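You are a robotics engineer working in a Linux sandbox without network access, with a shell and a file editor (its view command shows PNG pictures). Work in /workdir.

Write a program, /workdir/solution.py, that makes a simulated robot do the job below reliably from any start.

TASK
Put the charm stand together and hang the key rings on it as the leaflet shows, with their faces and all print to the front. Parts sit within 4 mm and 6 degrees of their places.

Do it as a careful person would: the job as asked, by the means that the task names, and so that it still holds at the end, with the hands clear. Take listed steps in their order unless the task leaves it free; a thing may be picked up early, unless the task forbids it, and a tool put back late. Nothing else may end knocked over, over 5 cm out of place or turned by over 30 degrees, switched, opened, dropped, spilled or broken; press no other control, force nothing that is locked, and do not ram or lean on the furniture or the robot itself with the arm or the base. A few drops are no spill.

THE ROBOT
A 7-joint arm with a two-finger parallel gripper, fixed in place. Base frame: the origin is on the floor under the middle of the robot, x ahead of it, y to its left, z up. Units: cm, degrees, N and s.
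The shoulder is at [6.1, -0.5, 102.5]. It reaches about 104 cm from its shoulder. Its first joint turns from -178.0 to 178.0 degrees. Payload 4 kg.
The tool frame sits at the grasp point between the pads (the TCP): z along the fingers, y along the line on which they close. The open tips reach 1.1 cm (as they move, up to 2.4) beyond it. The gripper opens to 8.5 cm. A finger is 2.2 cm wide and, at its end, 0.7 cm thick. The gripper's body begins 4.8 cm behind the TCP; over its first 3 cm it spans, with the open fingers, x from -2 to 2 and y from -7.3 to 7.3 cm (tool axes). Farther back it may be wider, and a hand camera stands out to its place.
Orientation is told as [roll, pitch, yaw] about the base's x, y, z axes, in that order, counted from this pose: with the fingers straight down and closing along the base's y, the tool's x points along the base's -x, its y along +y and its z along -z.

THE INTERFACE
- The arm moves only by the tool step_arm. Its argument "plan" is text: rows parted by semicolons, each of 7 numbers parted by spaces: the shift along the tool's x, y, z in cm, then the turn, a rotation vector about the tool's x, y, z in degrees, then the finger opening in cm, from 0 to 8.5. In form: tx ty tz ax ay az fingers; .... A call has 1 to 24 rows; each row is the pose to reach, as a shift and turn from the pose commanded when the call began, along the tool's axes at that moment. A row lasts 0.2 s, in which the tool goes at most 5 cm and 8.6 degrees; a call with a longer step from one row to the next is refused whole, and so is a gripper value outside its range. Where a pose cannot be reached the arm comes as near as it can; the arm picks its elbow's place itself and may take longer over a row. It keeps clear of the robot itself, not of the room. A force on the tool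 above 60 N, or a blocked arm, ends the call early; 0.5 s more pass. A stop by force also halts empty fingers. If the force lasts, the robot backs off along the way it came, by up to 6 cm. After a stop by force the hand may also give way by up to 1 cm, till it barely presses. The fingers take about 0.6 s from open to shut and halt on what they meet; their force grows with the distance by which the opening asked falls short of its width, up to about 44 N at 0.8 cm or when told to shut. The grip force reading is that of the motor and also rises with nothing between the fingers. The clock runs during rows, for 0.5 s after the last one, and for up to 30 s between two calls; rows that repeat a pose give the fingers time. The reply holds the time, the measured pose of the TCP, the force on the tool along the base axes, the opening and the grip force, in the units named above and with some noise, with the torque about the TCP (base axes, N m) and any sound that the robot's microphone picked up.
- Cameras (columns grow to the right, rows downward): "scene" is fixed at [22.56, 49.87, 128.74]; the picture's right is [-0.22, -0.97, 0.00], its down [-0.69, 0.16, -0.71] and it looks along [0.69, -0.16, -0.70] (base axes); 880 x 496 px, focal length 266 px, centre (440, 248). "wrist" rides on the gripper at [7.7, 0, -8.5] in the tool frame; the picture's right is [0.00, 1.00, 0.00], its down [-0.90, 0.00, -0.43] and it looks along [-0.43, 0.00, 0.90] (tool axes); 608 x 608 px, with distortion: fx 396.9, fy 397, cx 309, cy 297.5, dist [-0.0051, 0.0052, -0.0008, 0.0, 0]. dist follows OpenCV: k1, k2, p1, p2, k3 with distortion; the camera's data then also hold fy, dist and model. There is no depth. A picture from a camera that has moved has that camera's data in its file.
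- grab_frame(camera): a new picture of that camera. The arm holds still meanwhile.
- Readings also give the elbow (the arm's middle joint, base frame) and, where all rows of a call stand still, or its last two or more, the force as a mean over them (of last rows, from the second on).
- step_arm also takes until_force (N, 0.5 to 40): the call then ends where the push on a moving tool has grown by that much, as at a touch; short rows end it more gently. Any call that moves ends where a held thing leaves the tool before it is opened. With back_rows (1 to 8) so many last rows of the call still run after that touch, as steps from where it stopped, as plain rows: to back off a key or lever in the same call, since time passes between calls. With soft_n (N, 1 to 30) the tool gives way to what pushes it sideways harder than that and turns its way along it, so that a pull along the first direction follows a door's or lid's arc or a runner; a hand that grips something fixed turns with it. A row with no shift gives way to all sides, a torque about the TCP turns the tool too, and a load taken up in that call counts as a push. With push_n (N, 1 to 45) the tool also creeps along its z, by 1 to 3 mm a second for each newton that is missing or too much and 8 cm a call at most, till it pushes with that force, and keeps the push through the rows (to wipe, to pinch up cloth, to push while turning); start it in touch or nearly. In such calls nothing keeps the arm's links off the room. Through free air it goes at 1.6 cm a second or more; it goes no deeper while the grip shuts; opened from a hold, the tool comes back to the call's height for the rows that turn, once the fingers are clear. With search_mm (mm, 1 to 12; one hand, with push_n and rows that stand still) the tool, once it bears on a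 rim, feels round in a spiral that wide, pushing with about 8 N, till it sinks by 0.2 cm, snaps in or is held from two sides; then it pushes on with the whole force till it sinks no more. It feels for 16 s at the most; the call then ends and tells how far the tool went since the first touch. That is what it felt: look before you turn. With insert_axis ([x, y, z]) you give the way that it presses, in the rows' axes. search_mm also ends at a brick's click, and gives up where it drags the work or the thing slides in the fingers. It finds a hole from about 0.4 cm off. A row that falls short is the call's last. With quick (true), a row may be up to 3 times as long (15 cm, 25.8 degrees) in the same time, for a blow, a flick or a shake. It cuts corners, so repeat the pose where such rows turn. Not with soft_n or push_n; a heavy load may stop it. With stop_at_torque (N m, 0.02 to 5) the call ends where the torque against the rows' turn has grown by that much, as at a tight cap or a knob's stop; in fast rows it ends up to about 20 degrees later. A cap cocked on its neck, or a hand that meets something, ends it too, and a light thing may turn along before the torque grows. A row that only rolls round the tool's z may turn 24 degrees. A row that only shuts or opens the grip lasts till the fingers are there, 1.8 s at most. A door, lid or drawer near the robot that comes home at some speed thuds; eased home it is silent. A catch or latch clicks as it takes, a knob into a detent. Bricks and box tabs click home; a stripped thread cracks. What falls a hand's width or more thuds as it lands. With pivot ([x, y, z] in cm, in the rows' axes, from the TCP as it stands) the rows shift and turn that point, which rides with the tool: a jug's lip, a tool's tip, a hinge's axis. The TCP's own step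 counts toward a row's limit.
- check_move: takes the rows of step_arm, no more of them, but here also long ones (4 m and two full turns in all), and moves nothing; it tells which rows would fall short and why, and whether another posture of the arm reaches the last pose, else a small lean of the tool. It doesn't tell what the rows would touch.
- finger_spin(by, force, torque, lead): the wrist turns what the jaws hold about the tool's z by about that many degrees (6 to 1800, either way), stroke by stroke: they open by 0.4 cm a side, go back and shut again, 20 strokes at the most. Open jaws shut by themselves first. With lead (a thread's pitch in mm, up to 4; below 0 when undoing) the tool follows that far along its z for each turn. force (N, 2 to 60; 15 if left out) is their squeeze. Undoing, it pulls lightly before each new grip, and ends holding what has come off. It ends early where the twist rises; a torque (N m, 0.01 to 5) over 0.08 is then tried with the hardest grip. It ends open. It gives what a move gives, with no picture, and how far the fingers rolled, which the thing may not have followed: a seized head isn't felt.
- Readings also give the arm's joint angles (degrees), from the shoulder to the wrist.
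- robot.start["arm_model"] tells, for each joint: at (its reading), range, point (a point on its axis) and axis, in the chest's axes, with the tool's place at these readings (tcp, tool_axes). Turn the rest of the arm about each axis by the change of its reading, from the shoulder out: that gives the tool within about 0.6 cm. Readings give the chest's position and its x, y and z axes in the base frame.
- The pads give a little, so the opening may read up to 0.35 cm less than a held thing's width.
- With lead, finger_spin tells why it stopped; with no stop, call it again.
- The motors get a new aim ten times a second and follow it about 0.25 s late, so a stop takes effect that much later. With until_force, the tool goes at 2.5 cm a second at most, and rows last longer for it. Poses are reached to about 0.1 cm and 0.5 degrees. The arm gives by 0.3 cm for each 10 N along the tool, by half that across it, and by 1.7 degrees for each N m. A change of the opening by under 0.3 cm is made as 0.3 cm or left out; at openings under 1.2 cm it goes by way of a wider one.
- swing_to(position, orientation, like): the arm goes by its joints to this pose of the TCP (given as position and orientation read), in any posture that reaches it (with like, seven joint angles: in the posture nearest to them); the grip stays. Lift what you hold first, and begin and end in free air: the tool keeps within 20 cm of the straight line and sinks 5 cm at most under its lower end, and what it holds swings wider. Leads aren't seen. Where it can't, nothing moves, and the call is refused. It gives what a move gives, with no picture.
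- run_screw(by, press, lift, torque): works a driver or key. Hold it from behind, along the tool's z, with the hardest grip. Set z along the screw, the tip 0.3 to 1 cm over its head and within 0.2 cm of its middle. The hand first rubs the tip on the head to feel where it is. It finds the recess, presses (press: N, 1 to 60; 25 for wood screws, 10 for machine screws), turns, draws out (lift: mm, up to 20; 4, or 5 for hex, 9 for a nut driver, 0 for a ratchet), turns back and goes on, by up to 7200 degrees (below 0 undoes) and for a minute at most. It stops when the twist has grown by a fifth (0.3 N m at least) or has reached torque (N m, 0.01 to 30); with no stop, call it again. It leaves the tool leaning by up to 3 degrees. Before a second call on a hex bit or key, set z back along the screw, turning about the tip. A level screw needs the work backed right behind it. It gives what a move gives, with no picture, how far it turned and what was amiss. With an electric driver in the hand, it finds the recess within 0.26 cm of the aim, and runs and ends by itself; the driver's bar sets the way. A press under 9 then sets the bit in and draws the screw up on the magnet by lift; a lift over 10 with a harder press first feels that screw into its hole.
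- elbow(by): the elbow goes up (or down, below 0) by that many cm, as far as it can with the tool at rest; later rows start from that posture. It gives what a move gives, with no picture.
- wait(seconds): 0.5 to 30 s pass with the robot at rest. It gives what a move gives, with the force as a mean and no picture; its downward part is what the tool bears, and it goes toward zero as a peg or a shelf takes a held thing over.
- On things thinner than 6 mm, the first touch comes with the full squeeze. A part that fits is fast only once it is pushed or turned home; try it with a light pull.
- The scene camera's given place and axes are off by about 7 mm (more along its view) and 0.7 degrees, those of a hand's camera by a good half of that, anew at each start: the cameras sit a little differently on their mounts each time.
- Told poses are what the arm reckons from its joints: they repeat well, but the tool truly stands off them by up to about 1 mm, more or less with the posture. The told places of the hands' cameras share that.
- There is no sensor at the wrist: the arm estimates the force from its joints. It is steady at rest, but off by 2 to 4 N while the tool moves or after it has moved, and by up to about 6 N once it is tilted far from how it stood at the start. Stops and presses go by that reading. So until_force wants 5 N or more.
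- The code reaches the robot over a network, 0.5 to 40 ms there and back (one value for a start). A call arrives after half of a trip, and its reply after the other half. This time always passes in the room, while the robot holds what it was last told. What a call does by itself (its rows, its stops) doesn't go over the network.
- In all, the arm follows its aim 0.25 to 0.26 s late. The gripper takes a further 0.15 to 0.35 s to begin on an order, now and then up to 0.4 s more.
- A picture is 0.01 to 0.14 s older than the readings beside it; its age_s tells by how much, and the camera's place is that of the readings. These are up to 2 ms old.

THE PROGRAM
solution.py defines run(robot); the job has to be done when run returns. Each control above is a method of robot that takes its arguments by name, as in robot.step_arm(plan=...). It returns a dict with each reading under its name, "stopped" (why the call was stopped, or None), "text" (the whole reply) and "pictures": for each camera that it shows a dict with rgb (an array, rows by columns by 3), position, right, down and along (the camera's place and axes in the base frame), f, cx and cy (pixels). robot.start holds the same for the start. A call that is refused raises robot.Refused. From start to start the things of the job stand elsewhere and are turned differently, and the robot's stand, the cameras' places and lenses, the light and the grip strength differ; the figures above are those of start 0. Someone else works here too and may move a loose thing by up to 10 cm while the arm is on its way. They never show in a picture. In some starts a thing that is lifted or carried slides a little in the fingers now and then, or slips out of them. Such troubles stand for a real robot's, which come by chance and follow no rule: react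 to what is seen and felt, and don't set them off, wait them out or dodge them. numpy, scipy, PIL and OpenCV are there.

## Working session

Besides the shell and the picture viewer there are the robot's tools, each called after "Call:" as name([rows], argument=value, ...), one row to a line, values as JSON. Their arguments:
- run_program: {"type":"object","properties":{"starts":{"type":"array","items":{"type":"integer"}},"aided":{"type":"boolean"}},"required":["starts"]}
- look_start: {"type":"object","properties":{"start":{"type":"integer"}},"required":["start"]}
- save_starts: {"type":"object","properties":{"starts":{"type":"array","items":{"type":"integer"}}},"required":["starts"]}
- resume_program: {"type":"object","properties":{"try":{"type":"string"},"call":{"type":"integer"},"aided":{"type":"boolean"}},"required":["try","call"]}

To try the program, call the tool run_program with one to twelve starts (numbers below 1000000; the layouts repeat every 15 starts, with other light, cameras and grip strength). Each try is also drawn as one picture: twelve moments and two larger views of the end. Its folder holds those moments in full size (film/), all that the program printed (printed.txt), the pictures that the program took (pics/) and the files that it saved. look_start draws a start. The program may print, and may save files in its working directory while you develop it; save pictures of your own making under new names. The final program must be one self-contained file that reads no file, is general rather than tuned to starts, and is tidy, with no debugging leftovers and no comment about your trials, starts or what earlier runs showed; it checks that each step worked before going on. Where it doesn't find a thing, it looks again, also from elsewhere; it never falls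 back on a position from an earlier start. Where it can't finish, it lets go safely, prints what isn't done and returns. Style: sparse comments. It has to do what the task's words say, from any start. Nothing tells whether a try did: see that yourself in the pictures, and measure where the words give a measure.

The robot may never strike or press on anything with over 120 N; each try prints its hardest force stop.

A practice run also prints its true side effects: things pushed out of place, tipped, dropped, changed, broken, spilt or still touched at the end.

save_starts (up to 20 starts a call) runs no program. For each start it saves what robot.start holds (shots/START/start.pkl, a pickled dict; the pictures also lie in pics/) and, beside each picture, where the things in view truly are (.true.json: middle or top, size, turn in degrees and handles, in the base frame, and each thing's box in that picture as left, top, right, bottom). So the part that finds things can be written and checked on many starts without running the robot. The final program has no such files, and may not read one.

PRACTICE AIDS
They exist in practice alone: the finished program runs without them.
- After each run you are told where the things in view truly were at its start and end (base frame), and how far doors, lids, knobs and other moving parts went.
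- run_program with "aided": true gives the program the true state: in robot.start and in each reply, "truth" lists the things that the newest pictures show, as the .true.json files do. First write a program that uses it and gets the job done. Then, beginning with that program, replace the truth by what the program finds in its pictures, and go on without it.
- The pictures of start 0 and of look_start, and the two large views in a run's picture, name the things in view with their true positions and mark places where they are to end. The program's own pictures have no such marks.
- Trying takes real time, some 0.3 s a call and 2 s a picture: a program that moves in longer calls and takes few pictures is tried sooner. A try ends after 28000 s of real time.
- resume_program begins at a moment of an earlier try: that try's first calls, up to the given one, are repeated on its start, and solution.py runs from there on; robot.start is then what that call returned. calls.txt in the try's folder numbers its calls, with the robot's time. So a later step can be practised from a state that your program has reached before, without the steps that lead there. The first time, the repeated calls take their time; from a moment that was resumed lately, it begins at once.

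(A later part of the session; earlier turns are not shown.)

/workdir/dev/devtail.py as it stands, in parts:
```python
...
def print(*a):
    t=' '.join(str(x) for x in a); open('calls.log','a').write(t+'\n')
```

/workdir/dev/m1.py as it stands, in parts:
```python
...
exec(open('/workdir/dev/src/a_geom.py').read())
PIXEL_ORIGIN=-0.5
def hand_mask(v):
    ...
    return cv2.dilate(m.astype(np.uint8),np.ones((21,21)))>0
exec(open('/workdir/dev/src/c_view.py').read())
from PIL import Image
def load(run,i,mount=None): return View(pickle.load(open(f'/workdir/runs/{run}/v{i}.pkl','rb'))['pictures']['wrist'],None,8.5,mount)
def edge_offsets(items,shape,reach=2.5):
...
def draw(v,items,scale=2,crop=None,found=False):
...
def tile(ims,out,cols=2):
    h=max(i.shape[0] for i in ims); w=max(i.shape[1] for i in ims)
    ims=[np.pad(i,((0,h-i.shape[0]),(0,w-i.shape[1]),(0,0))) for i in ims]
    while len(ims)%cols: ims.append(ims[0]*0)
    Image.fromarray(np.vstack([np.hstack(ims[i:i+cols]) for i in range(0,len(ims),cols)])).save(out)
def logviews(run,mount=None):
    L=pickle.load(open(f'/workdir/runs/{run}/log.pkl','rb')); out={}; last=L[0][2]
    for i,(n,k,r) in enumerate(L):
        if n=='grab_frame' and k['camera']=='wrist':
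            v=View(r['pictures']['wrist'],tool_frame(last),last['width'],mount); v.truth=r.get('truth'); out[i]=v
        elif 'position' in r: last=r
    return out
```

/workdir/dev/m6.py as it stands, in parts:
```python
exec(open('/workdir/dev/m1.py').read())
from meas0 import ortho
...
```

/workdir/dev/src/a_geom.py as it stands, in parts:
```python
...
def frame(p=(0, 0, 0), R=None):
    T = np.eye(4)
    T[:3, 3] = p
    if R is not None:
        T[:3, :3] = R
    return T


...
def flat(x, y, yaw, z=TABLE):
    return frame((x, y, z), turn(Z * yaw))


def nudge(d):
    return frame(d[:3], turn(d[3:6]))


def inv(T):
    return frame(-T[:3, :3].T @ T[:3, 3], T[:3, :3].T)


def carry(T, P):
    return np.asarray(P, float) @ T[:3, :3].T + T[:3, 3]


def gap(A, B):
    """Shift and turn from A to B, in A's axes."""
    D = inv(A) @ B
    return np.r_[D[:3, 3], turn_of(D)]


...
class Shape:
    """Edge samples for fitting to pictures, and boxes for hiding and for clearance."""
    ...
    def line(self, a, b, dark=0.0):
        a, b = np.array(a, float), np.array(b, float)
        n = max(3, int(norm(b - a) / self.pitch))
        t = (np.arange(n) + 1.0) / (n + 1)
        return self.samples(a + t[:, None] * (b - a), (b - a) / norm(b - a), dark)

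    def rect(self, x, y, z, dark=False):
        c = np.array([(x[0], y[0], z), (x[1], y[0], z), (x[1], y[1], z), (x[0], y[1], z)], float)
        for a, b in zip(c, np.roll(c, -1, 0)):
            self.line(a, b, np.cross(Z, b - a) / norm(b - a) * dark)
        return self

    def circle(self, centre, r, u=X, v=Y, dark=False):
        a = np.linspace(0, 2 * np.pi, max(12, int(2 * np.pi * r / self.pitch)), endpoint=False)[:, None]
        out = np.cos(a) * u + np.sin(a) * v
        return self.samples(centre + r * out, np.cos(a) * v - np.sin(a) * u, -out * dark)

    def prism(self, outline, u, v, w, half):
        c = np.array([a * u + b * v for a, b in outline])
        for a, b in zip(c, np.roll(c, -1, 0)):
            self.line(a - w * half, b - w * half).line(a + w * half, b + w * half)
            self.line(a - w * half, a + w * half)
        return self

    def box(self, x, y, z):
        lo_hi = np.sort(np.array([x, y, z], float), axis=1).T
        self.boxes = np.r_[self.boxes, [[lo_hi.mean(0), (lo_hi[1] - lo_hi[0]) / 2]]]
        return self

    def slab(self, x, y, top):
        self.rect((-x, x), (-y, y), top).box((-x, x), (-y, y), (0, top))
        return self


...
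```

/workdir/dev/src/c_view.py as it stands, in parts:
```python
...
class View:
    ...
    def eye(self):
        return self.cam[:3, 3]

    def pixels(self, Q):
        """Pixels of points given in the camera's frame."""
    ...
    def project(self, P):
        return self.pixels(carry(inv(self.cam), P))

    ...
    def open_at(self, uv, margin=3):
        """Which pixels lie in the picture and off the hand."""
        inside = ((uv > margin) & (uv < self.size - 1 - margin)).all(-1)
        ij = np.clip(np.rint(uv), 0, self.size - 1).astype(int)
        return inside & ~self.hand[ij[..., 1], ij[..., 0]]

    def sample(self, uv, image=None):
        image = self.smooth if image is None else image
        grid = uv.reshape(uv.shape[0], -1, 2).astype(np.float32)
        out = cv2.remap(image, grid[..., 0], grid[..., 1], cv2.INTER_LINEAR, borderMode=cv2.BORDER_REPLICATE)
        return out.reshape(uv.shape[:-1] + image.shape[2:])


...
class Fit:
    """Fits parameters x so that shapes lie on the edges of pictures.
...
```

Call:
run_program(starts=[2,3,4,5,6,7,8,9,10,11,12,13], aided=true)

```text
start 2: the program ran to its end; ended at 25 s after 17 calls; force stops 0; side effects: none; picture: runs/006_start2/film.png
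truly, at the start (base frame, cm): slotted stand base middle [66.0, 36.2, 75.2], turned -162.0 degrees; stepped side panel middle [73.7, 17.1, 85.4], turned -44.0 degrees; stepped side panel middle [79.1, 11.8, 85.4], turned -44.0 degrees; peg rail middle [45.9, 48.0, 76.1], turned 42.0 degrees; peg rail middle [41.9, 52.5, 76.1], turned 42.0 degrees; header sign middle [37.0, 58.0, 78.4], turned 42.0 degrees; price tag middle [60.1, 1.7, 76.5], turned -59.0 degrees; pink clay dish middle [92.6, 8.0, 75.1], turned 76.0 degrees; green clay dish middle [81.3, -1.3, 75.1], turned -35.0 degrees; orange cat key ring middle [37.6, 19.2, 77.3], turned -30.0 degrees; green cat key ring middle [53.8, 10.1, 77.3], turned -30.0 degrees; orange cat key ring middle [43.0, 16.2, 77.3], turned -30.0 degrees; green cat key ring middle [48.4, 13.1, 77.3], turned -30.0 degrees; blue bear key ring middle [46.0, 21.4, 77.3], turned -30.0 degrees; yellow bear key ring middle [51.4, 18.3, 77.3], turned -30.0 degrees; blue bear key ring middle [56.8, 15.3, 77.3], turned -30.0 degrees
truly, at the end (base frame, cm): slotted stand base middle [66.0, 36.2, 75.2], turned -162.0 degrees; stepped side panel middle [73.7, 17.1, 85.4], turned -44.0 degrees; stepped side panel middle [79.1, 11.8, 85.4], turned -44.0 degrees; peg rail middle [45.9, 48.0, 76.1], turned 42.0 degrees; peg rail middle [41.9, 52.5, 76.1], turned 42.0 degrees; header sign middle [37.0, 58.0, 78.4], turned 42.0 degrees; price tag middle [60.1, 1.7, 76.5], turned -59.0 degrees; pink clay dish middle [92.6, 8.0, 75.1], turned 76.0 degrees; green clay dish middle [81.3, -1.3, 75.1], turned -35.0 degrees; orange cat key ring middle [37.6, 19.2, 77.3], turned -30.0 degrees; green cat key ring middle [53.8, 10.1, 77.3], turned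 -30.0 degrees; orange cat key ring middle [43.0, 16.2, 77.3], turned -30.0 degrees; green cat key ring middle [48.4, 13.1, 77.3], turned -30.0 degrees; blue bear key ring middle [46.0, 21.4, 77.3], turned -30.0 degrees; yellow bear key ring middle [51.4, 18.3, 77.3], turned -30.0 degrees; blue bear key ring middle [56.8, 15.3, 77.3], turned -30.0 degrees

start 3: the program ran to its end; ended at 27 s after 17 calls; force stops 0; side effects: none; picture: runs/006_start3/film.png
truly, at the start (base frame, cm): slotted stand base middle [56.7, 32.2, 75.2], turned 162.0 degrees; stepped side panel middle [76.2, 17.2, 85.4], turned -43.0 degrees; stepped side panel middle [81.7, 12.0, 85.4], turned -43.0 degrees; peg rail middle [35.5, 42.3, 76.1], turned 41.0 degrees; peg rail middle [31.5, 46.8, 76.1], turned 41.0 degrees; header sign middle [26.7, 52.3, 78.4], turned 41.0 degrees; price tag middle [68.2, 2.9, 76.5], turned -17.0 degrees; pink clay dish middle [58.6, -5.3, 75.1], turned 91.0 degrees; green clay dish middle [76.1, -4.4, 75.1], turned 163.0 degrees; orange cat key ring middle [37.2, 18.7, 77.3], turned -55.0 degrees; green cat key ring middle [47.8, 3.4, 77.3], turned -55.0 degrees; orange cat key ring middle [40.7, 13.6, 77.3], turned -55.0 degrees; green cat key ring middle [44.2, 8.5, 77.3], turned -55.0 degrees; blue bear key ring middle [45.7, 17.0, 77.3], turned -55.0 degrees; yellow bear key ring middle [49.2, 11.9, 77.3], turned -55.0 degrees; blue bear key ring middle [52.7, 6.8, 77.3], turned -55.0 degrees
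truly, at the end (base frame, cm): slotted stand base middle [56.7, 32.2, 75.2], turned 162.0 degrees; stepped side panel middle [76.2, 17.2, 85.4], turned -43.0 degrees; stepped side panel middle [81.7, 12.0, 85.4], turned -43.0 degrees; peg rail middle [35.5, 42.3, 76.1], turned 41.0 degrees; peg rail middle [31.5, 46.8, 76.1], turned 41.0 degrees; header sign middle [26.7, 52.3, 78.4], turned 41.0 degrees; price tag middle [68.2, 2.9, 76.5], turned -17.0 degrees; pink clay dish middle [58.6, -5.3, 75.1], turned 91.0 degrees; green clay dish middle [76.1, -4.4, 75.1], turned 163.0 degrees; orange cat key ring middle [37.2, 18.7, 77.3], turned -55.0 degrees; green cat key ring middle [47.8, 3.4, 77.3], turned -55.0 degrees; orange cat key ring middle [40.7, 13.6, 77.3], turned -55.0 degrees; green cat key ring middle [44.2, 8.5, 77.3], turned -55.0 degrees; blue bear key ring middle [45.7, 17.0, 77.3], turned -55.0 degrees; yellow bear key ring middle [49.2, 11.9, 77.3], turned -55.0 degrees; blue bear key ring middle [52.7, 6.8, 77.3], turned -55.0 degrees

start 4: the program ran to its end; ended at 27 s after 17 calls; force stops 0; side effects: none; picture: runs/006_start4/film.png
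truly, at the start (base frame, cm): slotted stand base middle [66.1, 30.3, 75.2], turned 40.0 degrees; stepped side panel middle [81.0, 14.9, 85.4], turned -17.0 degrees; stepped side panel middle [88.2, 12.7, 85.4], turned -17.0 degrees; peg rail middle [42.5, 33.9, 76.1], turned 48.0 degrees; peg rail middle [38.0, 37.9, 76.1], turned 48.0 degrees; header sign middle [32.5, 42.8, 78.4], turned 48.0 degrees; price tag middle [75.6, -2.4, 76.5], turned -77.0 degrees; pink clay dish middle [67.7, 6.2, 75.1], turned -79.0 degrees; green clay dish middle [79.6, -16.0, 75.1], turned 131.0 degrees; orange cat key ring middle [42.6, 11.9, 77.3], turned -47.0 degrees; green cat key ring middle [55.4, -1.6, 77.3], turned -47.0 degrees; orange cat key ring middle [46.9, 7.4, 77.3], turned -47.0 degrees; green cat key ring middle [51.1, 2.9, 77.3], turned -47.0 degrees; blue bear key ring middle [51.2, 11.5, 77.3], turned -47.0 degrees; yellow bear key ring middle [55.5, 7.0, 77.3], turned -47.0 degrees; blue bear key ring middle [59.7, 2.5, 77.3], turned -47.0 degrees
truly, at the end (base frame, cm): slotted stand base middle [66.1, 30.3, 75.2], turned 40.0 degrees; stepped side panel middle [81.0, 14.9, 85.4], turned -17.0 degrees; stepped side panel middle [88.2, 12.7, 85.4], turned -17.0 degrees; peg rail middle [42.5, 33.9, 76.1], turned 48.0 degrees; peg rail middle [38.0, 37.9, 76.1], turned 48.0 degrees; header sign middle [32.5, 42.8, 78.4], turned 48.0 degrees; price tag middle [75.6, -2.4, 76.5], turned -77.0 degrees; pink clay dish middle [67.7, 6.2, 75.1], turned -79.0 degrees; green clay dish middle [79.6, -16.0, 75.1], turned 131.0 degrees; orange cat key ring middle [42.6, 11.9, 77.3], turned -47.0 degrees; green cat key ring middle [55.4, -1.6, 77.3], turned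 -47.0 degrees; orange cat key ring middle [46.9, 7.4, 77.3], turned -47.0 degrees; green cat key ring middle [51.1, 2.9, 77.3], turned -47.0 degrees; blue bear key ring middle [51.2, 11.5, 77.3], turned -47.0 degrees; yellow bear key ring middle [55.5, 7.0, 77.3], turned -47.0 degrees; blue bear key ring middle [59.7, 2.5, 77.3], turned -47.0 degrees

start 5: the program ran to its end; ended at 26 s after 17 calls; force stops 0; side effects: none; picture: runs/006_start5/film.png
truly, at the start (base frame, cm): slotted stand base middle [63.7, 38.6, 75.2], turned -28.0 degrees; stepped side panel middle [82.3, 22.7, 85.4], turned -20.0 degrees; stepped side panel middle [89.4, 20.2, 85.4], turned -20.0 degrees; peg rail middle [40.5, 43.8, 76.1], turned 49.0 degrees; peg rail middle [36.0, 47.8, 76.1], turned 49.0 degrees; header sign middle [30.5, 52.6, 78.4], turned 49.0 degrees; price tag middle [70.6, 15.5, 76.5], turned -58.0 degrees; pink clay dish middle [63.3, 11.8, 75.1], turned -65.0 degrees; green clay dish middle [74.7, -6.3, 75.1], turned 152.0 degrees; orange cat key ring middle [38.2, 30.1, 77.3], turned -49.0 degrees; green cat key ring middle [50.4, 16.1, 77.3], turned -49.0 degrees; orange cat key ring middle [42.2, 25.4, 77.3], turned -49.0 degrees; green cat key ring middle [46.3, 20.7, 77.3], turned -49.0 degrees; blue bear key ring middle [46.8, 29.4, 77.3], turned -49.0 degrees; yellow bear key ring middle [50.8, 24.7, 77.3], turned -49.0 degrees; blue bear key ring middle [54.9, 20.0, 77.3], turned -49.0 degrees
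truly, at the end (base frame, cm): slotted stand base middle [63.7, 38.6, 75.2], turned -28.0 degrees; stepped side panel middle [82.3, 22.7, 85.4], turned -20.0 degrees; stepped side panel middle [89.4, 20.2, 85.4], turned -20.0 degrees; peg rail middle [40.5, 43.8, 76.1], turned 49.0 degrees; peg rail middle [36.0, 47.8, 76.1], turned 49.0 degrees; header sign middle [30.5, 52.6, 78.4], turned 49.0 degrees; price tag middle [70.6, 15.5, 76.5], turned -58.0 degrees; pink clay dish middle [63.3, 11.8, 75.1], turned -65.0 degrees; green clay dish middle [74.7, -6.3, 75.1], turned 152.0 degrees; orange cat key ring middle [38.2, 30.1, 77.3], turned -49.0 degrees; green cat key ring middle [50.4, 16.1, 77.3], turned -49.0 degrees; orange cat key ring middle [42.2, 25.4, 77.3], turned -49.0 degrees; green cat key ring middle [46.3, 20.7, 77.3], turned -49.0 degrees; blue bear key ring middle [46.8, 29.4, 77.3], turned -49.0 degrees; yellow bear key ring middle [50.8, 24.7, 77.3], turned -49.0 degrees; blue bear key ring middle [54.9, 20.0, 77.3], turned -49.0 degrees

start 6: the program ran to its end; ended at 25 s after 17 calls; force stops 0; side effects: none; picture: runs/006_start6/film.png
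truly, at the start (base frame, cm): slotted stand base middle [70.3, 33.5, 75.2], turned 53.0 degrees; stepped side panel middle [83.2, 15.2, 85.4], turned -57.0 degrees; stepped side panel middle [87.4, 8.8, 85.4], turned -57.0 degrees; peg rail middle [41.4, 36.5, 76.1], turned 31.0 degrees; peg rail middle [38.3, 41.7, 76.1], turned 31.0 degrees; header sign middle [34.6, 48.0, 78.4], turned 31.0 degrees; price tag middle [72.2, 9.2, 76.5], turned -22.0 degrees; pink clay dish middle [78.0, -12.5, 75.1], turned -81.0 degrees; green clay dish middle [69.6, -4.1, 75.1], turned 40.0 degrees; orange cat key ring middle [44.2, 25.3, 77.3], turned -61.0 degrees; green cat key ring middle [53.2, 9.0, 77.3], turned -61.0 degrees; orange cat key ring middle [47.2, 19.8, 77.3], turned -61.0 degrees; green cat key ring middle [50.2, 14.4, 77.3], turned -61.0 degrees; blue bear key ring middle [52.4, 22.7, 77.3], turned -61.0 degrees; yellow bear key ring middle [55.4, 17.3, 77.3], turned -61.0 degrees; blue bear key ring middle [58.4, 11.9, 77.3], turned -61.0 degrees
truly, at the end (base frame, cm): slotted stand base middle [70.3, 33.5, 75.2], turned 53.0 degrees; stepped side panel middle [83.2, 15.2, 85.4], turned -57.0 degrees; stepped side panel middle [87.4, 8.8, 85.4], turned -57.0 degrees; peg rail middle [41.4, 36.5, 76.1], turned 31.0 degrees; peg rail middle [38.3, 41.7, 76.1], turned 31.0 degrees; header sign middle [34.6, 48.0, 78.4], turned 31.0 degrees; price tag middle [72.2, 9.2, 76.5], turned -22.0 degrees; pink clay dish middle [78.0, -12.5, 75.1], turned -81.0 degrees; green clay dish middle [69.6, -4.1, 75.1], turned 40.0 degrees; orange cat key ring middle [44.2, 25.3, 77.3], turned -61.0 degrees; green cat key ring middle [53.2, 9.0, 77.3], turned -61.0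 degrees; orange cat key ring middle [47.2, 19.8, 77.3], turned -61.0 degrees; green cat key ring middle [50.2, 14.4, 77.3], turned -61.0 degrees; blue bear key ring middle [52.4, 22.7, 77.3], turned -61.0 degrees; yellow bear key ring middle [55.4, 17.3, 77.3], turned -61.0 degrees; blue bear key ring middle [58.4, 11.9, 77.3], turned -61.0 degrees

start 7: the program ran to its end; ended at 27 s after 17 calls; force stops 0; side effects: none; picture: runs/006_start7/film.png
truly, at the start (base frame, cm): slotted stand base middle [68.8, 32.1, 75.2], turned -49.0 degrees; stepped side panel middle [82.6, 15.4, 85.4], turned -41.0 degrees; stepped side panel middle [88.3, 10.4, 85.4], turned -41.0 degrees; peg rail middle [40.6, 40.1, 76.1], turned 46.0 degrees; peg rail middle [36.3, 44.3, 76.1], turned 46.0 degrees; header sign middle [31.1, 49.4, 78.4], turned 46.0 degrees; price tag middle [75.0, 3.8, 76.5], turned -37.0 degrees; pink clay dish middle [83.5, -1.2, 75.1], turned 68.0 degrees; green clay dish middle [63.6, -0.9, 75.1], turned -90.0 degrees; orange cat key ring middle [43.6, 25.4, 77.3], turned -55.0 degrees; green cat key ring middle [54.2, 10.1, 77.3], turned -55.0 degrees; orange cat key ring middle [47.1, 20.3, 77.3], turned -55.0 degrees; green cat key ring middle [50.6, 15.2, 77.3], turned -55.0 degrees; blue bear key ring middle [52.0, 23.7, 77.3], turned -55.0 degrees; yellow bear key ring middle [55.6, 18.6, 77.3], turned -55.0 degrees; blue bear key ring middle [59.1, 13.5, 77.3], turned -55.0 degrees
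truly, at the end (base frame, cm): slotted stand base middle [68.8, 32.1, 75.2], turned -49.0 degrees; stepped side panel middle [82.6, 15.4, 85.4], turned -41.0 degrees; stepped side panel middle [88.3, 10.4, 85.4], turned -41.0 degrees; peg rail middle [40.6, 40.1, 76.1], turned 46.0 degrees; peg rail middle [36.3, 44.3, 76.1], turned 46.0 degrees; header sign middle [31.1, 49.4, 78.4], turned 46.0 degrees; price tag middle [75.0, 3.8, 76.5], turned -37.0 degrees; pink clay dish middle [83.5, -1.2, 75.1], turned 68.0 degrees; green clay dish middle [63.6, -0.9, 75.1], turned -90.0 degrees; orange cat key ring middle [43.6, 25.4, 77.3], turned -55.0 degrees; green cat key ring middle [54.2, 10.1, 77.3], turned -55.0 degrees; orange cat key ring middle [47.1, 20.3, 77.3], turned -55.0 degrees; green cat key ring middle [50.6, 15.2, 77.3], turned -55.0 degrees; blue bear key ring middle [52.0, 23.7, 77.3], turned -55.0 degrees; yellow bear key ring middle [55.6, 18.6, 77.3], turned -55.0 degrees; blue bear key ring middle [59.1, 13.5, 77.3], turned -55.0 degrees

start 8: the program ran to its end; ended at 26 s after 17 calls; force stops 0; side effects: none; picture: runs/006_start8/film.png
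truly, at the start (base frame, cm): slotted stand base middle [65.7, 33.0, 75.2], turned -44.0 degrees; stepped side panel middle [76.6, 17.6, 85.4], turned -39.0 degrees; stepped side panel middle [82.4, 12.8, 85.4], turned -39.0 degrees; peg rail middle [52.6, 49.8, 76.1], turned 47.0 degrees; peg rail middle [48.2, 53.9, 76.1], turned 47.0 degrees; header sign middle [42.8, 58.9, 78.4], turned 47.0 degrees; price tag middle [72.3, 6.3, 76.5], turned -12.0 degrees; pink clay dish middle [67.7, -5.0, 75.1], turned 126.0 degrees; green clay dish middle [101.3, 13.1, 75.1], turned -131.0 degrees; orange cat key ring middle [43.4, 20.7, 77.3], turned -35.0 degrees; green cat key ring middle [58.5, 9.9, 77.3], turned -35.0 degrees; orange cat key ring middle [48.4, 17.1, 77.3], turned -35.0 degrees; green cat key ring middle [53.5, 13.5, 77.3], turned -35.0 degrees; blue bear key ring middle [51.9, 22.0, 77.3], turned -35.0 degrees; yellow bear key ring middle [56.9, 18.4, 77.3], turned -35.0 degrees; blue bear key ring middle [62.0, 14.8, 77.3], turned -35.0 degrees
truly, at the end (base frame, cm): slotted stand base middle [65.7, 33.0, 75.2], turned -44.0 degrees; stepped side panel middle [76.6, 17.6, 85.4], turned -39.0 degrees; stepped side panel middle [82.4, 12.8, 85.4], turned -39.0 degrees; peg rail middle [52.6, 49.8, 76.1], turned 47.0 degrees; peg rail middle [48.2, 53.9, 76.1], turned 47.0 degrees; header sign middle [42.8, 58.9, 78.4], turned 47.0 degrees; price tag middle [72.3, 6.3, 76.5], turned -12.0 degrees; pink clay dish middle [67.7, -5.0, 75.1], turned 126.0 degrees; green clay dish middle [101.3, 13.1, 75.1], turned -131.0 degrees; orange cat key ring middle [43.4, 20.7, 77.3], turned -35.0 degrees; green cat key ring middle [58.5, 9.9, 77.3], turned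 -35.0 degrees; orange cat key ring middle [48.4, 17.1, 77.3], turned -35.0 degrees; green cat key ring middle [53.5, 13.5, 77.3], turned -35.0 degrees; blue bear key ring middle [51.9, 22.0, 77.3], turned -35.0 degrees; yellow bear key ring middle [56.9, 18.4, 77.3], turned -35.0 degrees; blue bear key ring middle [62.0, 14.8, 77.3], turned -35.0 degrees

start 9: the program ran to its end; ended at 27 s after 17 calls; force stops 0; side effects: none; picture: runs/006_start9/film.png
truly, at the start (base frame, cm): slotted stand base middle [56.2, 38.9, 75.2], turned -3.0 degrees; stepped side panel middle [75.0, 25.1, 85.4], turned -48.0 degrees; stepped side panel middle [80.1, 19.4, 85.4], turned -48.0 degrees; peg rail middle [33.8, 46.8, 76.1], turned 44.0 degrees; peg rail middle [29.6, 51.2, 76.1], turned 44.0 degrees; header sign middle [24.6, 56.5, 78.4], turned 44.0 degrees; price tag middle [61.6, 8.7, 76.5], turned -23.0 degrees; pink clay dish middle [70.5, -6.5, 75.1], turned 152.0 degrees; green clay dish middle [82.9, 8.2, 75.1], turned -160.0 degrees; orange cat key ring middle [26.8, 26.3, 77.3], turned -48.0 degrees; green cat key ring middle [39.2, 12.5, 77.3], turned -48.0 degrees; orange cat key ring middle [30.9, 21.7, 77.3], turned -48.0 degrees; green cat key ring middle [35.1, 17.1, 77.3], turned -48.0 degrees; blue bear key ring middle [35.4, 25.7, 77.3], turned -48.0 degrees; yellow bear key ring middle [39.5, 21.1, 77.3], turned -48.0 degrees; blue bear key ring middle [43.7, 16.5, 77.3], turned -48.0 degrees
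truly, at the end (base frame, cm): slotted stand base middle [56.2, 38.9, 75.2], turned -3.0 degrees; stepped side panel middle [75.0, 25.1, 85.4], turned -48.0 degrees; stepped side panel middle [80.1, 19.4, 85.4], turned -48.0 degrees; peg rail middle [33.8, 46.8, 76.1], turned 44.0 degrees; peg rail middle [29.6, 51.2, 76.1], turned 44.0 degrees; header sign middle [24.6, 56.5, 78.4], turned 44.0 degrees; price tag middle [61.6, 8.7, 76.5], turned -23.0 degrees; pink clay dish middle [70.5, -6.5, 75.1], turned 152.0 degrees; green clay dish middle [82.9, 8.2, 75.1], turned -160.0 degrees; orange cat key ring middle [26.8, 26.3, 77.3], turned -48.0 degrees; green cat key ring middle [39.2, 12.5, 77.3], turned -48.0 degrees; orange cat key ring middle [30.9, 21.7, 77.3], turned -48.0 degrees; green cat key ring middle [35.1, 17.1, 77.3], turned -48.0 degrees; blue bear key ring middle [35.4, 25.7, 77.3], turned -48.0 degrees; yellow bear key ring middle [39.5, 21.1, 77.3], turned -48.0 degrees; blue bear key ring middle [43.7, 16.5, 77.3], turned -48.0 degrees

start 10: the program ran to its end; ended at 24 s after 17 calls; force stops 0; side effects: none; picture: runs/006_start10/film.png
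truly, at the start (base frame, cm): slotted stand base middle [66.3, 41.8, 75.2], turned 166.0 degrees; stepped side panel middle [82.4, 21.9, 85.4], turned -77.0 degrees; stepped side panel middle [84.1, 14.5, 85.4], turned -77.0 degrees; peg rail middle [44.3, 49.8, 76.1], turned 43.0 degrees; peg rail middle [40.3, 54.2, 76.1], turned 43.0 degrees; header sign middle [35.3, 59.5, 78.4], turned 43.0 degrees; price tag middle [73.0, 7.7, 76.5], turned -62.0 degrees; pink clay dish middle [67.0, 0.7, 75.1], turned -153.0 degrees; green clay dish middle [76.8, -6.2, 75.1], turned 99.0 degrees; orange cat key ring middle [44.2, 24.4, 77.3], turned -47.0 degrees; green cat key ring middle [56.9, 10.8, 77.3], turned -47.0 degrees; orange cat key ring middle [48.4, 19.9, 77.3], turned -47.0 degrees; green cat key ring middle [52.7, 15.3, 77.3], turned -47.0 degrees; blue bear key ring middle [52.8, 24.0, 77.3], turned -47.0 degrees; yellow bear key ring middle [57.0, 19.4, 77.3], turned -47.0 degrees; blue bear key ring middle [61.3, 14.9, 77.3], turned -47.0 degrees
truly, at the end (base frame, cm): slotted stand base middle [66.3, 41.8, 75.2], turned 166.0 degrees; stepped side panel middle [82.4, 21.9, 85.4], turned -77.0 degrees; stepped side panel middle [84.1, 14.5, 85.4], turned -77.0 degrees; peg rail middle [44.3, 49.8, 76.1], turned 43.0 degrees; peg rail middle [40.3, 54.2, 76.1], turned 43.0 degrees; header sign middle [35.3, 59.5, 78.4], turned 43.0 degrees; price tag middle [73.0, 7.7, 76.5], turned -62.0 degrees; pink clay dish middle [67.0, 0.7, 75.1], turned -153.0 degrees; green clay dish middle [76.8, -6.2, 75.1], turned 99.0 degrees; orange cat key ring middle [44.2, 24.4, 77.3], turned -47.0 degrees; green cat key ring middle [56.9, 10.8, 77.3], turned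 -47.0 degrees; orange cat key ring middle [48.4, 19.9, 77.3], turned -47.0 degrees; green cat key ring middle [52.7, 15.3, 77.3], turned -47.0 degrees; blue bear key ring middle [52.8, 24.0, 77.3], turned -47.0 degrees; yellow bear key ring middle [57.0, 19.4, 77.3], turned -47.0 degrees; blue bear key ring middle [61.3, 14.9, 77.3], turned -47.0 degrees

start 11: the program ran to its end; ended at 26 s after 17 calls; force stops 0; side effects: none; picture: runs/006_start11/film.png
truly, at the start (base frame, cm): slotted stand base middle [62.3, 33.5, 75.2], turned 133.0 degrees; stepped side panel middle [86.0, 31.3, 85.4], turned -48.0 degrees; stepped side panel middle [91.0, 25.6, 85.4], turned -48.0 degrees; peg rail middle [39.9, 43.3, 76.1], turned 21.0 degrees; peg rail middle [37.7, 48.8, 76.1], turned 21.0 degrees; header sign middle [35.0, 55.7, 78.4], turned 21.0 degrees; price tag middle [78.1, 19.9, 76.5], turned -70.0 degrees; pink clay dish middle [72.9, 8.9, 75.1], turned -91.0 degrees; green clay dish middle [74.6, -7.4, 75.1], turned -120.0 degrees; orange cat key ring middle [45.0, 24.1, 77.3], turned -53.0 degrees; green cat key ring middle [56.2, 9.3, 77.3], turned -53.0 degrees; orange cat key ring middle [48.7, 19.2, 77.3], turned -53.0 degrees; green cat key ring middle [52.5, 14.2, 77.3], turned -53.0 degrees; blue bear key ring middle [53.5, 22.8, 77.3], turned -53.0 degrees; yellow bear key ring middle [57.3, 17.8, 77.3], turned -53.0 degrees; blue bear key ring middle [61.0, 12.9, 77.3], turned -53.0 degrees
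truly, at the end (base frame, cm): slotted stand base middle [62.3, 33.5, 75.2], turned 133.0 degrees; stepped side panel middle [86.0, 31.3, 85.4], turned -48.0 degrees; stepped side panel middle [91.0, 25.6, 85.4], turned -48.0 degrees; peg rail middle [39.9, 43.3, 76.1], turned 21.0 degrees; peg rail middle [37.7, 48.8, 76.1], turned 21.0 degrees; header sign middle [35.0, 55.7, 78.4], turned 21.0 degrees; price tag middle [78.1, 19.9, 76.5], turned -70.0 degrees; pink clay dish middle [72.9, 8.9, 75.1], turned -91.0 degrees; green clay dish middle [74.6, -7.4, 75.1], turned -120.0 degrees; orange cat key ring middle [45.0, 24.1, 77.3], turned -53.0 degrees; green cat key ring middle [56.2, 9.3, 77.3], turned -53.0 degrees; orange cat key ring middle [48.7, 19.2, 77.3], turned -53.0 degrees; green cat key ring middle [52.5, 14.2, 77.3], turned -53.0 degrees; blue bear key ring middle [53.5, 22.8, 77.3], turned -53.0 degrees; yellow bear key ring middle [57.3, 17.8, 77.3], turned -53.0 degrees; blue bear key ring middle [61.0, 12.9, 77.3], turned -53.0 degrees

start 12: the program ran to its end; ended at 27 s after 17 calls; force stops 0; side effects: none; picture: runs/006_start12/film.png
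truly, at the start (base frame, cm): slotted stand base middle [65.3, 41.8, 75.2], turned -49.0 degrees; stepped side panel middle [74.8, 20.4, 85.4], turned -26.0 degrees; stepped side panel middle [81.6, 17.0, 85.4], turned -26.0 degrees; peg rail middle [46.2, 48.1, 76.1], turned 48.0 degrees; peg rail middle [41.7, 52.2, 76.1], turned 48.0 degrees; header sign middle [36.3, 57.1, 78.4], turned 48.0 degrees; price tag middle [69.3, 9.0, 76.5], turned -6.0 degrees; pink clay dish middle [76.3, -2.1, 75.1], turned -163.0 degrees; green clay dish middle [53.7, 29.6, 75.1], turned 95.0 degrees; orange cat key ring middle [34.2, 24.1, 77.3], turned -37.0 degrees; green cat key ring middle [49.1, 12.9, 77.3], turned -37.0 degrees; orange cat key ring middle [39.2, 20.3, 77.3], turned -37.0 degrees; green cat key ring middle [44.1, 16.6, 77.3], turned -37.0 degrees; blue bear key ring middle [42.8, 25.1, 77.3], turned -37.0 degrees; yellow bear key ring middle [47.7, 21.4, 77.3], turned -37.0 degrees; blue bear key ring middle [52.7, 17.7, 77.3], turned -37.0 degrees
truly, at the end (base frame, cm): slotted stand base middle [65.3, 41.8, 75.2], turned -49.0 degrees; stepped side panel middle [74.8, 20.4, 85.4], turned -26.0 degrees; stepped side panel middle [81.6, 17.0, 85.4], turned -26.0 degrees; peg rail middle [46.2, 48.1, 76.1], turned 48.0 degrees; peg rail middle [41.7, 52.2, 76.1], turned 48.0 degrees; header sign middle [36.3, 57.1, 78.4], turned 48.0 degrees; price tag middle [69.3, 9.0, 76.5], turned -6.0 degrees; pink clay dish middle [76.3, -2.1, 75.1], turned -163.0 degrees; green clay dish middle [53.7, 29.6, 75.1], turned 95.0 degrees; orange cat key ring middle [34.2, 24.1, 77.3], turned -37.0 degrees; green cat key ring middle [49.1, 12.9, 77.3], turned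 -37.0 degrees; orange cat key ring middle [39.2, 20.3, 77.3], turned -37.0 degrees; green cat key ring middle [44.1, 16.6, 77.3], turned -37.0 degrees; blue bear key ring middle [42.8, 25.1, 77.3], turned -37.0 degrees; yellow bear key ring middle [47.7, 21.4, 77.3], turned -37.0 degrees; blue bear key ring middle [52.7, 17.7, 77.3], turned -37.0 degrees

start 13: the program ran to its end; ended at 28 s after 17 calls; force stops 0; side effects: none; picture: runs/006_start13/film.png
truly, at the start (base frame, cm): slotted stand base middle [71.5, 28.0, 75.2], turned -127.0 degrees; stepped side panel middle [75.6, 6.4, 85.4], turned -42.0 degrees; stepped side panel middle [81.2, 1.3, 85.4], turned -42.0 degrees; peg rail middle [48.4, 34.0, 76.1], turned 51.0 degrees; peg rail middle [43.8, 37.8, 76.1], turned 51.0 degrees; header sign middle [38.1, 42.4, 78.4], turned 51.0 degrees; price tag middle [70.0, -8.8, 76.5], turned -51.0 degrees; pink clay dish middle [73.8, -18.7, 75.1], turned -19.0 degrees; green clay dish middle [89.3, -4.4, 75.1], turned 52.0 degrees; orange cat key ring middle [41.0, 12.5, 77.3], turned -43.0 degrees; green cat key ring middle [54.6, -0.2, 77.3], turned -43.0 degrees; orange cat key ring middle [45.6, 8.2, 77.3], turned -43.0 degrees; green cat key ring middle [50.1, 4.0, 77.3], turned -43.0 degrees; blue bear key ring middle [49.7, 12.6, 77.3], turned -43.0 degrees; yellow bear key ring middle [54.2, 8.4, 77.3], turned -43.0 degrees; blue bear key ring middle [58.7, 4.1, 77.3], turned -43.0 degrees
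truly, at the end (base frame, cm): slotted stand base middle [71.5, 28.0, 75.2], turned -127.0 degrees; stepped side panel middle [75.6, 6.4, 85.4], turned -42.0 degrees; stepped side panel middle [81.2, 1.3, 85.4], turned -42.0 degrees; peg rail middle [48.4, 34.0, 76.1], turned 51.0 degrees; peg rail middle [43.8, 37.8, 76.1], turned 51.0 degrees; header sign middle [38.1, 42.4, 78.4], turned 51.0 degrees; price tag middle [70.0, -8.8, 76.5], turned -51.0 degrees; pink clay dish middle [73.8, -18.7, 75.1], turned -19.0 degrees; green clay dish middle [89.3, -4.4, 75.1], turned 52.0 degrees; orange cat key ring middle [41.0, 12.5, 77.3], turned -43.0 degrees; green cat key ring middle [54.6, -0.2, 77.3], turned -43.0 degrees; orange cat key ring middle [45.6, 8.2, 77.3], turned -43.0 degrees; green cat key ring middle [50.1, 4.0, 77.3], turned -43.0 degrees; blue bear key ring middle [49.7, 12.6, 77.3], turned -43.0 degrees; yellow bear key ring middle [54.2, 8.4, 77.3], turned -43.0 degrees; blue bear key ring middle [58.7, 4.1, 77.3], turned -43.0 degrees
```

Call:
run_program(starts=[14], aided=true)

```text
start 14: the program ran to its end; ended at 23 s after 17 calls; force stops 0; side effects: none; picture: runs/007_start14/film.png
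truly, at the start (base frame, cm): slotted stand base middle [61.3, 37.9, 75.2], turned 60.0 degrees; stepped side panel middle [76.7, 20.1, 85.4], turned -49.0 degrees; stepped side panel middle [81.7, 14.4, 85.4], turned -49.0 degrees; peg rail middle [34.8, 38.4, 76.1], turned 32.0 degrees; peg rail middle [31.6, 43.5, 76.1], turned 32.0 degrees; header sign middle [27.8, 49.8, 78.4], turned 32.0 degrees; price tag middle [65.7, 7.5, 76.5], turned -20.0 degrees; pink clay dish middle [82.1, 3.6, 75.1], turned 70.0 degrees; green clay dish middle [68.1, -8.3, 75.1], turned -157.0 degrees; orange cat key ring middle [39.8, 20.5, 77.3], turned -42.0 degrees; green cat key ring middle [53.6, 8.0, 77.3], turned -42.0 degrees; orange cat key ring middle [44.4, 16.3, 77.3], turned -42.0 degrees; green cat key ring middle [49.0, 12.2, 77.3], turned -42.0 degrees; blue bear key ring middle [48.4, 20.8, 77.3], turned -42.0 degrees; yellow bear key ring middle [53.0, 16.6, 77.3], turned -42.0 degrees; blue bear key ring middle [57.6, 12.4, 77.3], turned -42.0 degrees
truly, at the end (base frame, cm): slotted stand base middle [61.3, 37.9, 75.2], turned 60.0 degrees; stepped side panel middle [76.7, 20.1, 85.4], turned -49.0 degrees; stepped side panel middle [81.7, 14.4, 85.4], turned -49.0 degrees; peg rail middle [34.8, 38.4, 76.1], turned 32.0 degrees; peg rail middle [31.6, 43.5, 76.1], turned 32.0 degrees; header sign middle [27.8, 49.8, 78.4], turned 32.0 degrees; price tag middle [65.7, 7.5, 76.5], turned -20.0 degrees; pink clay dish middle [82.1, 3.6, 75.1], turned 70.0 degrees; green clay dish middle [68.1, -8.3, 75.1], turned -157.0 degrees; orange cat key ring middle [39.8, 20.5, 77.3], turned -42.0 degrees; green cat key ring middle [53.6, 8.0, 77.3], turned -42.0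 degrees; orange cat key ring middle [44.4, 16.3, 77.3], turned -42.0 degrees; green cat key ring middle [49.0, 12.2, 77.3], turned -42.0 degrees; blue bear key ring middle [48.4, 20.8, 77.3], turned -42.0 degrees; yellow bear key ring middle [53.0, 16.6, 77.3], turned -42.0 degrees; blue bear key ring middle [57.6, 12.4, 77.3], turned -42.0 degrees
```

```bash
cd /workdir; cat > dev/src/b_shapes.py <<'EOF'

# ---------------------------------------------------------------- the kit
# Each part has x to the right, y to the back and z up from its foot.

BASE_TOP, SLOT_X, SLOT_Y, RECESS, TAG_SLOT_Y = 2.4, 11.2, 3.0, (6.2, -5.5), -6.6
TAB, STEP_TOP, PANEL_TOP, NOTCH = 1.9, 13.1, 21.9, 1.5
NOTCHES = ((-3.0, STEP_TOP), (1.2, PANEL_TOP), (3.7, PANEL_TOP))
RAIL_TOP, HEADER_TOP, PEGS = 3.2, 7.8, (-7.5, -2.5, 2.5, 7.5)
HALF = 0.45
RING_Z, RING_R = 4.55, 1.22
RACK_SLOTS = [(x, y) for y in (-3.0, 3.0) for x in (-9.3, -3.1, 3.1, 9.3)]


def notch(middle, rim, floor):
    return [(middle - 0.48, rim), (middle - 0.48, floor), (middle + 0.48, floor), (middle + 0.48, rim)]


def base_shape():
    s = Shape().slab(13.5, 8.5, BASE_TOP)
    for side in (-1, 1):
        s.rect(side * SLOT_X + np.array([-0.48, 0.48]), (SLOT_Y - 3.52, SLOT_Y + 3.52), BASE_TOP, dark=True)
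        s.circle((side * RECESS[0], RECESS[1], BASE_TOP), 2.15, dark=True)
    return s.rect((-2.55, 2.55), (TAG_SLOT_Y - 0.18, TAG_SLOT_Y + 0.18), BASE_TOP, dark=True)


def panel_shape():
    low, mid, high = (notch(y, top, top - NOTCH) for y, top in NOTCHES)
    outline = [(-5.2, TAB), (-5.2, STEP_TOP), *low, (-0.7, STEP_TOP), (-0.7, PANEL_TOP), *mid, *high,
               (5.2, PANEL_TOP), (5.2, TAB)]
    s = Shape(0.25).prism(outline, Y, Z, X, HALF)
    for (y0, z0), (y1, z1) in zip(outline, outline[1:]):
        if z0 == z1:
            s.box((-HALF, HALF), (y0, y1), (TAB, z0))
    return s.box((-HALF, HALF), (-3.5, 3.5), (0, TAB + 1))


def board_shape(top):
    outline = [(-13, 0), *notch(-SLOT_X, 0, NOTCH), *notch(SLOT_X, 0, NOTCH), (13, 0)]
    s = Shape(0.25).prism(outline + [(13, top), (-13, top)], X, Z, Y, HALF)
    for (x0, z0), (x1, z1) in zip(outline, outline[1:]):
        if z0 == z1:
            s.box((x0, x1), (-HALF, HALF), (z0, top))
    return s


def rail_shape():
    s = board_shape(RAIL_TOP)
    for x in PEGS:
        s.box((x - 0.25, x + 0.25), (-3.15, -HALF), (2.0, 2.9))
    return s


def rack_shape():
    s = Shape().slab(12.4, 4.5, 1.6)
    for x, y in RACK_SLOTS:
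        s.rect((x - 2.15, x + 2.15), (y - 0.53, y + 0.53), 1.6, dark=True)
    return s


BASE, PANEL, RAIL, HEADER, RACK = base_shape(), panel_shape(), rail_shape(), board_shape(HEADER_TOP), rack_shape()


# ---------------------------------------------------------------- the hand

PIXEL_ORIGIN = -0.5


def tip_reach(width):
    """How far the finger tips stand beyond the TCP."""
    return np.sqrt(5.75 ** 2 - (width / 2 - 0.57) ** 2) - 3.3


def finger_balls(width):
    h, e = width / 2, tip_reach(width)
    a = 0.8 * (1 - width / 8.5)
    inner, outer = (h + 0.75, e - 4.45), (h + 2.45, e - 5.1)
    knuckle = (3.06 + 3.15 * np.cos(a) + 0.38 * np.sin(a), -8.35 + 3.15 * np.sin(a) - 0.38 * np.cos(a))
    rods = [((h + 0.36, e - 0.36), (h + 0.7, e - 3.4), 0.36, 0.7, 1.1, 6), (inner, outer, 0.7, 0.6, 1.5, 3),
            ((1.32, -7.75), inner, 0.65, 0.65, 2.0, 6), (outer, knuckle, 0.6, 0.75, 2.0, 6),
            (knuckle, (3.06, -8.35), 0.75, 0.9, 1.5, 3)]
    balls = []
    for p, q, r0, r1, half, count in rods:
        for t in np.linspace(0, 1, count):
            (y, z), r = np.add(p, t * np.subtract(q, p)), r0 + t * (r1 - r0)
            balls += [(x, side * y, z, r) for x in (r - half, 0, half - r) for side in (-1, 1)]
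    return np.array(balls)


def body_balls():
    balls = [(0, y, -6.6, 1.9) for y in (-1.5, 0, 1.5)]
    balls += [(0, 0, -z, 3.9) for z in np.arange(10.5, 32, 2.5)]
    balls += [(2.6 * np.cos(a), 2.6 * np.sin(a), -9.2, 1.3) for a in np.arange(0, 6.2, np.pi / 4)]
    balls += [(8.2, 0, -9.6, 2.0), (6.0, 0, -11.0, 1.0)]
    balls += [(-4.9, y, z, 1.4) for y in (-0.7, 0.7) for z in (-9.1, -10.8)]
    balls += [(5.7, y, -15.2, 1.8) for y in (-3.4, -1.1, 1.1, 3.4)]
    return np.array(balls)


BODY_BALLS = body_balls()


def hand_balls(width):
    """The hand as spheres (x, y, z, radius) in the tool's frame."""
    return np.r_[finger_balls(width), BODY_BALLS]


def hand_mask(view):
    mask = np.zeros(view.rgb.shape[:2], np.uint8)
    balls = hand_balls(view.width)
    balls = balls[(balls[:, 2] > -10) & (balls[:, 0] < 5)]
    Q = carry(inv(view.cam) @ view.tool, balls[:, :3])
    for q, uv, r in zip(Q, view.pixels(Q), balls[:, 3]):
        if q[2] > 2:
            cv2.circle(mask, (int(uv[0]), int(uv[1])), int((r + 0.2) * view.f[0] / q[2]), 1, -1)
    return mask > 0


def pad_shape(width):
    s = Shape(0.15)
    e = tip_reach(width)
    for y in (-width / 2, width / 2):
        s.line((1.1, y, e - 3.5), (1.1, y, e)).line((1.1, y, e), (-1.1, y, e)).line((-1.1, y, e), (-1.1, y, e - 3.5))
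        s.line((1.1, y, e), (1.1, y + np.sign(y) * 0.6, e))
    return s

EOF
python3 - <<'EOF'
s=open('/workdir/dev/m1.py').read()
a=s.index("PIXEL_ORIGIN"); b=s.index("exec(open('/workdir/dev/src/c_view.py')")
s=s[:a]+"exec(open('/workdir/dev/src/b_shapes.py').read())\n"+s[b:]
s=s.replace("['wrist'],None,8.5,mount)","['wrist'],np.eye(4),8.5,mount)")
s+='''
RUNS={0:'005_start0',1:'005_start1',14:'007_start14',**{i:f'006_start{i}' for i in range(2,14)}}
import json
def truth(i):
    T={}
    for c in ['scene','wrist']:
        for t in json.load(open(f'/workdir/shots/{i}/pics/000_{c}.true.json'))['things']: T[(t['name'],tuple(t['centre']))]=t
    return list(T.values())
'''
open('/workdir/dev/m1.py','w').write(s)
EOF
cat > dev/m7.py <<'EOF'
exec(open('/workdir/dev/m1.py').read())
ims=[]
for i in (0,2,3,4,5,6):
    V=list(logviews(RUNS[i]).values())
    print(i,np.array([(inv(v.tool)@v.told)[:3,3] for v in V]).round(2).tolist())
    t=truth(i)[0]; T0=flat(*t['centre'][:2],t['yaw'])
    def scene(x): return [(v,BASE,T0@nudge([x[0],x[1],x[2],0,0,x[3]]),v.told@nudge(x[4:]),()) for v in V]
    def sc2(x):
        for v in V: v.mount=nudge(x[4:])
        return scene(x)
    F=Fit(sc2,[1,1,.1,2,.5,.5,.5,.5,.5,.5],(12,10,8,6,4,2.5,2,2)); print(F.x.round(2),F.doubt.round(2),F.share)
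    sc2(F.x)
    v=V[2]
    if i==0: v.mount=np.load('dev/mount0.npy'); print(gap(np.eye(4),v.mount))
    m=hand_mask(v); v.hand[:]=False
    im=draw(v,[(pad_shape(v.width),v.tool)],2)
    cs,_=cv2.findContours(cv2.resize(m.astype(np.uint8),None,fx=2,fy=2),cv2.RETR_LIST,cv2.CHAIN_APPROX_NONE); cv2.drawContours(im,cs,-1,(255,0,0),1)
    ims.append(im[660:])
tile(ims[:2],'pics/a.png',1)
EOF
python3 dev/m7.py
```

```text
0 [[7.71, -0.03, -8.4], [7.67, -0.08, -8.41], [7.7, -0.1, -8.44], [7.68, -0.14, -8.48], [7.66, -0.09, -8.42]]
[-0.27  0.13 -0.01  0.4  -0.49 -0.02 -0.64  0.18 -0.33  0.35] [0.03 0.03 0.05 0.04 0.04 0.05 0.04 0.05 0.04 0.02] 0.9600622406639004
[-0.37944704 -0.17781212 -0.59391523  0.0502017  -0.36149569  0.35882448]
2 [[7.72, 0.01, -8.4], [7.73, -0.01, -8.44], [7.72, 0.0, -8.39], [7.73, 0.01, -8.41], [7.69, -0.04, -8.43]]
[-0.05  0.1  -0.13  0.01 -0.01 -0.51 -0.01 -0.04 -0.11  0.05] [0.03 0.03 0.06 0.04 0.04 0.05 0.05 0.05 0.03 0.02] 0.9193548387096774
3 [[7.69, 0.08, -8.45], [7.72, 0.05, -8.44], [7.69, 0.05, -8.41], [7.7, 0.06, -8.41], [7.71, 0.05, -8.42]]
[-0.16  0.01 -0.23 -0.23  0.03  0.22 -0.87 -0.53  0.06 -0.02] [0.02 0.02 0.05 0.04 0.04 0.04 0.04 0.04 0.03 0.02] 0.9641629847815415
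4 [[7.66, -0.02, -8.49], [7.62, -0.0, -8.48], [7.64, -0.02, -8.49], [7.64, 0.03, -8.48], [7.63, 0.04, -8.49]]
[ 0.09 -0.01 -0.04 -0.07  0.11  0.36  0.13 -0.13 -0.31  0.16] [0.03 0.03 0.05 0.04 0.04 0.04 0.05 0.05 0.03 0.02] 0.9212518929833418
5 [[7.69, 0.07, -8.45], [7.73, 0.08, -8.42], [7.71, 0.08, -8.39], [7.74, 0.04, -8.38], [7.76, 0.05, -8.38]]
[ 0.27  0.03 -0.12 -0.22 -0.03 -0.12  0.66  0.19  0.13  0.15] [0.03 0.03 0.05 0.04 0.05 0.07 0.05 0.07 0.04 0.02] 0.9976635514018691
6 [[7.66, -0.08, -8.38], [7.61, -0.09, -8.38], [7.65, -0.08, -8.38], [7.62, -0.06, -8.41], [7.56, -0.03, -8.42]]
[ 0.03  0.24 -0.03 -0.39 -0.29  0.14 -1.11  0.23  0.25  0.26] [0.03 0.03 0.06 0.04 0.05 0.06 0.05 0.07 0.04 0.02] 0.8996242619431025
```

View /workdir/pics/a.png

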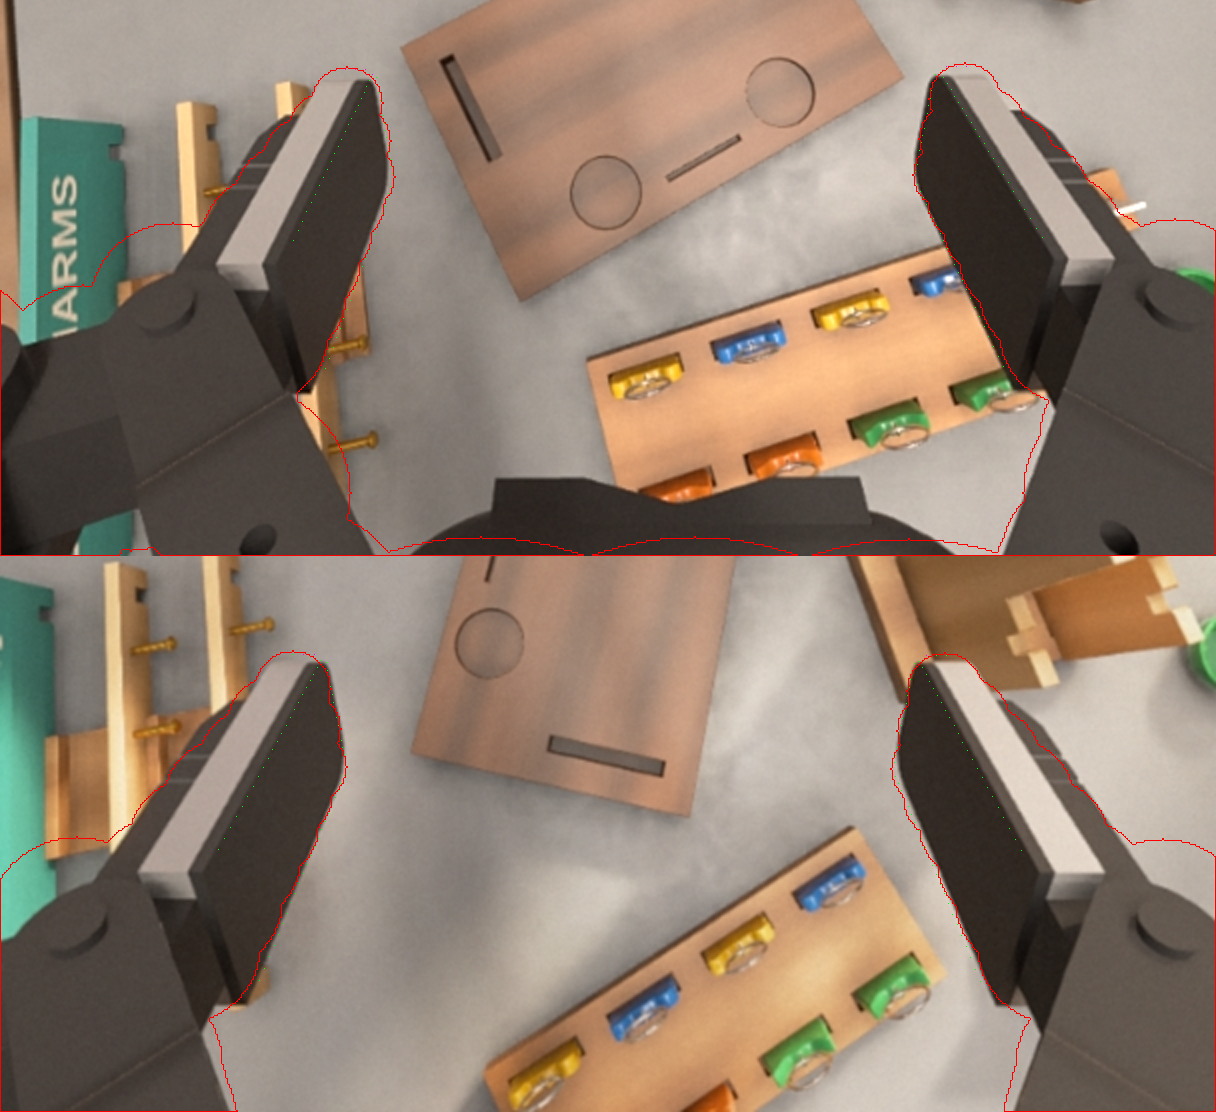

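```bash
cd /workdir; python3 - <<'EOF'
s=open('/workdir/dev/src/b_shapes.py').read()
s=s.replace("    balls = [(0, y, -6.6, 1.9) for y in (-1.5, 0, 1.5)]\n","    balls = [(0, y, -6.6, 1.9) for y in (-1.5, 0, 1.5)]\n    balls += [(x, y, -5.3, 0.55) for x in (-1.2, 1.2) for y in np.linspace(-1.6, 1.6, 5)]\n")
open('/workdir/dev/src/b_shapes.py','w').write(s)
EOF
cat > dev/m8.py <<'EOF'
exec(open('/workdir/dev/m1.py').read())
def mosaic(V,z,res=.4):
    xs=np.arange(10,112,res); ys=np.arange(75,-28,-res)
    P=np.stack(np.broadcast_arrays(xs[None],ys[:,None],z),-1)
    best=np.full(P.shape[:2],9.); out=np.zeros(P.shape,np.float32)
    for v in V:
        uv=v.project(P); c=v.sample(uv); r=np.abs(np.log((c[...,0]+8)/(c[...,2]+8)))+np.abs(np.log((c[...,0]+8)/(c[...,1]+8))); r[~v.open_at(uv)]=9
        m=r<best; out[m]=c[m]; best[m]=r[m]
    return out.astype(np.uint8)
ims=[]
for i in range(15):
    V=list(logviews(RUNS[i]).values())
    im=mosaic(V,75.0).copy(); cv2.circle(im,(int(-4/.4),int(75/.4)),int(73/.4),(255,255,0)); cv2.putText(im,str(i),(5,250),0,.7,(0,255,0),2)
    ims.append(im)
tile(ims,'pics/a.png',5)
EOF
python3 dev/m8.py
```

```text
(no output)
```

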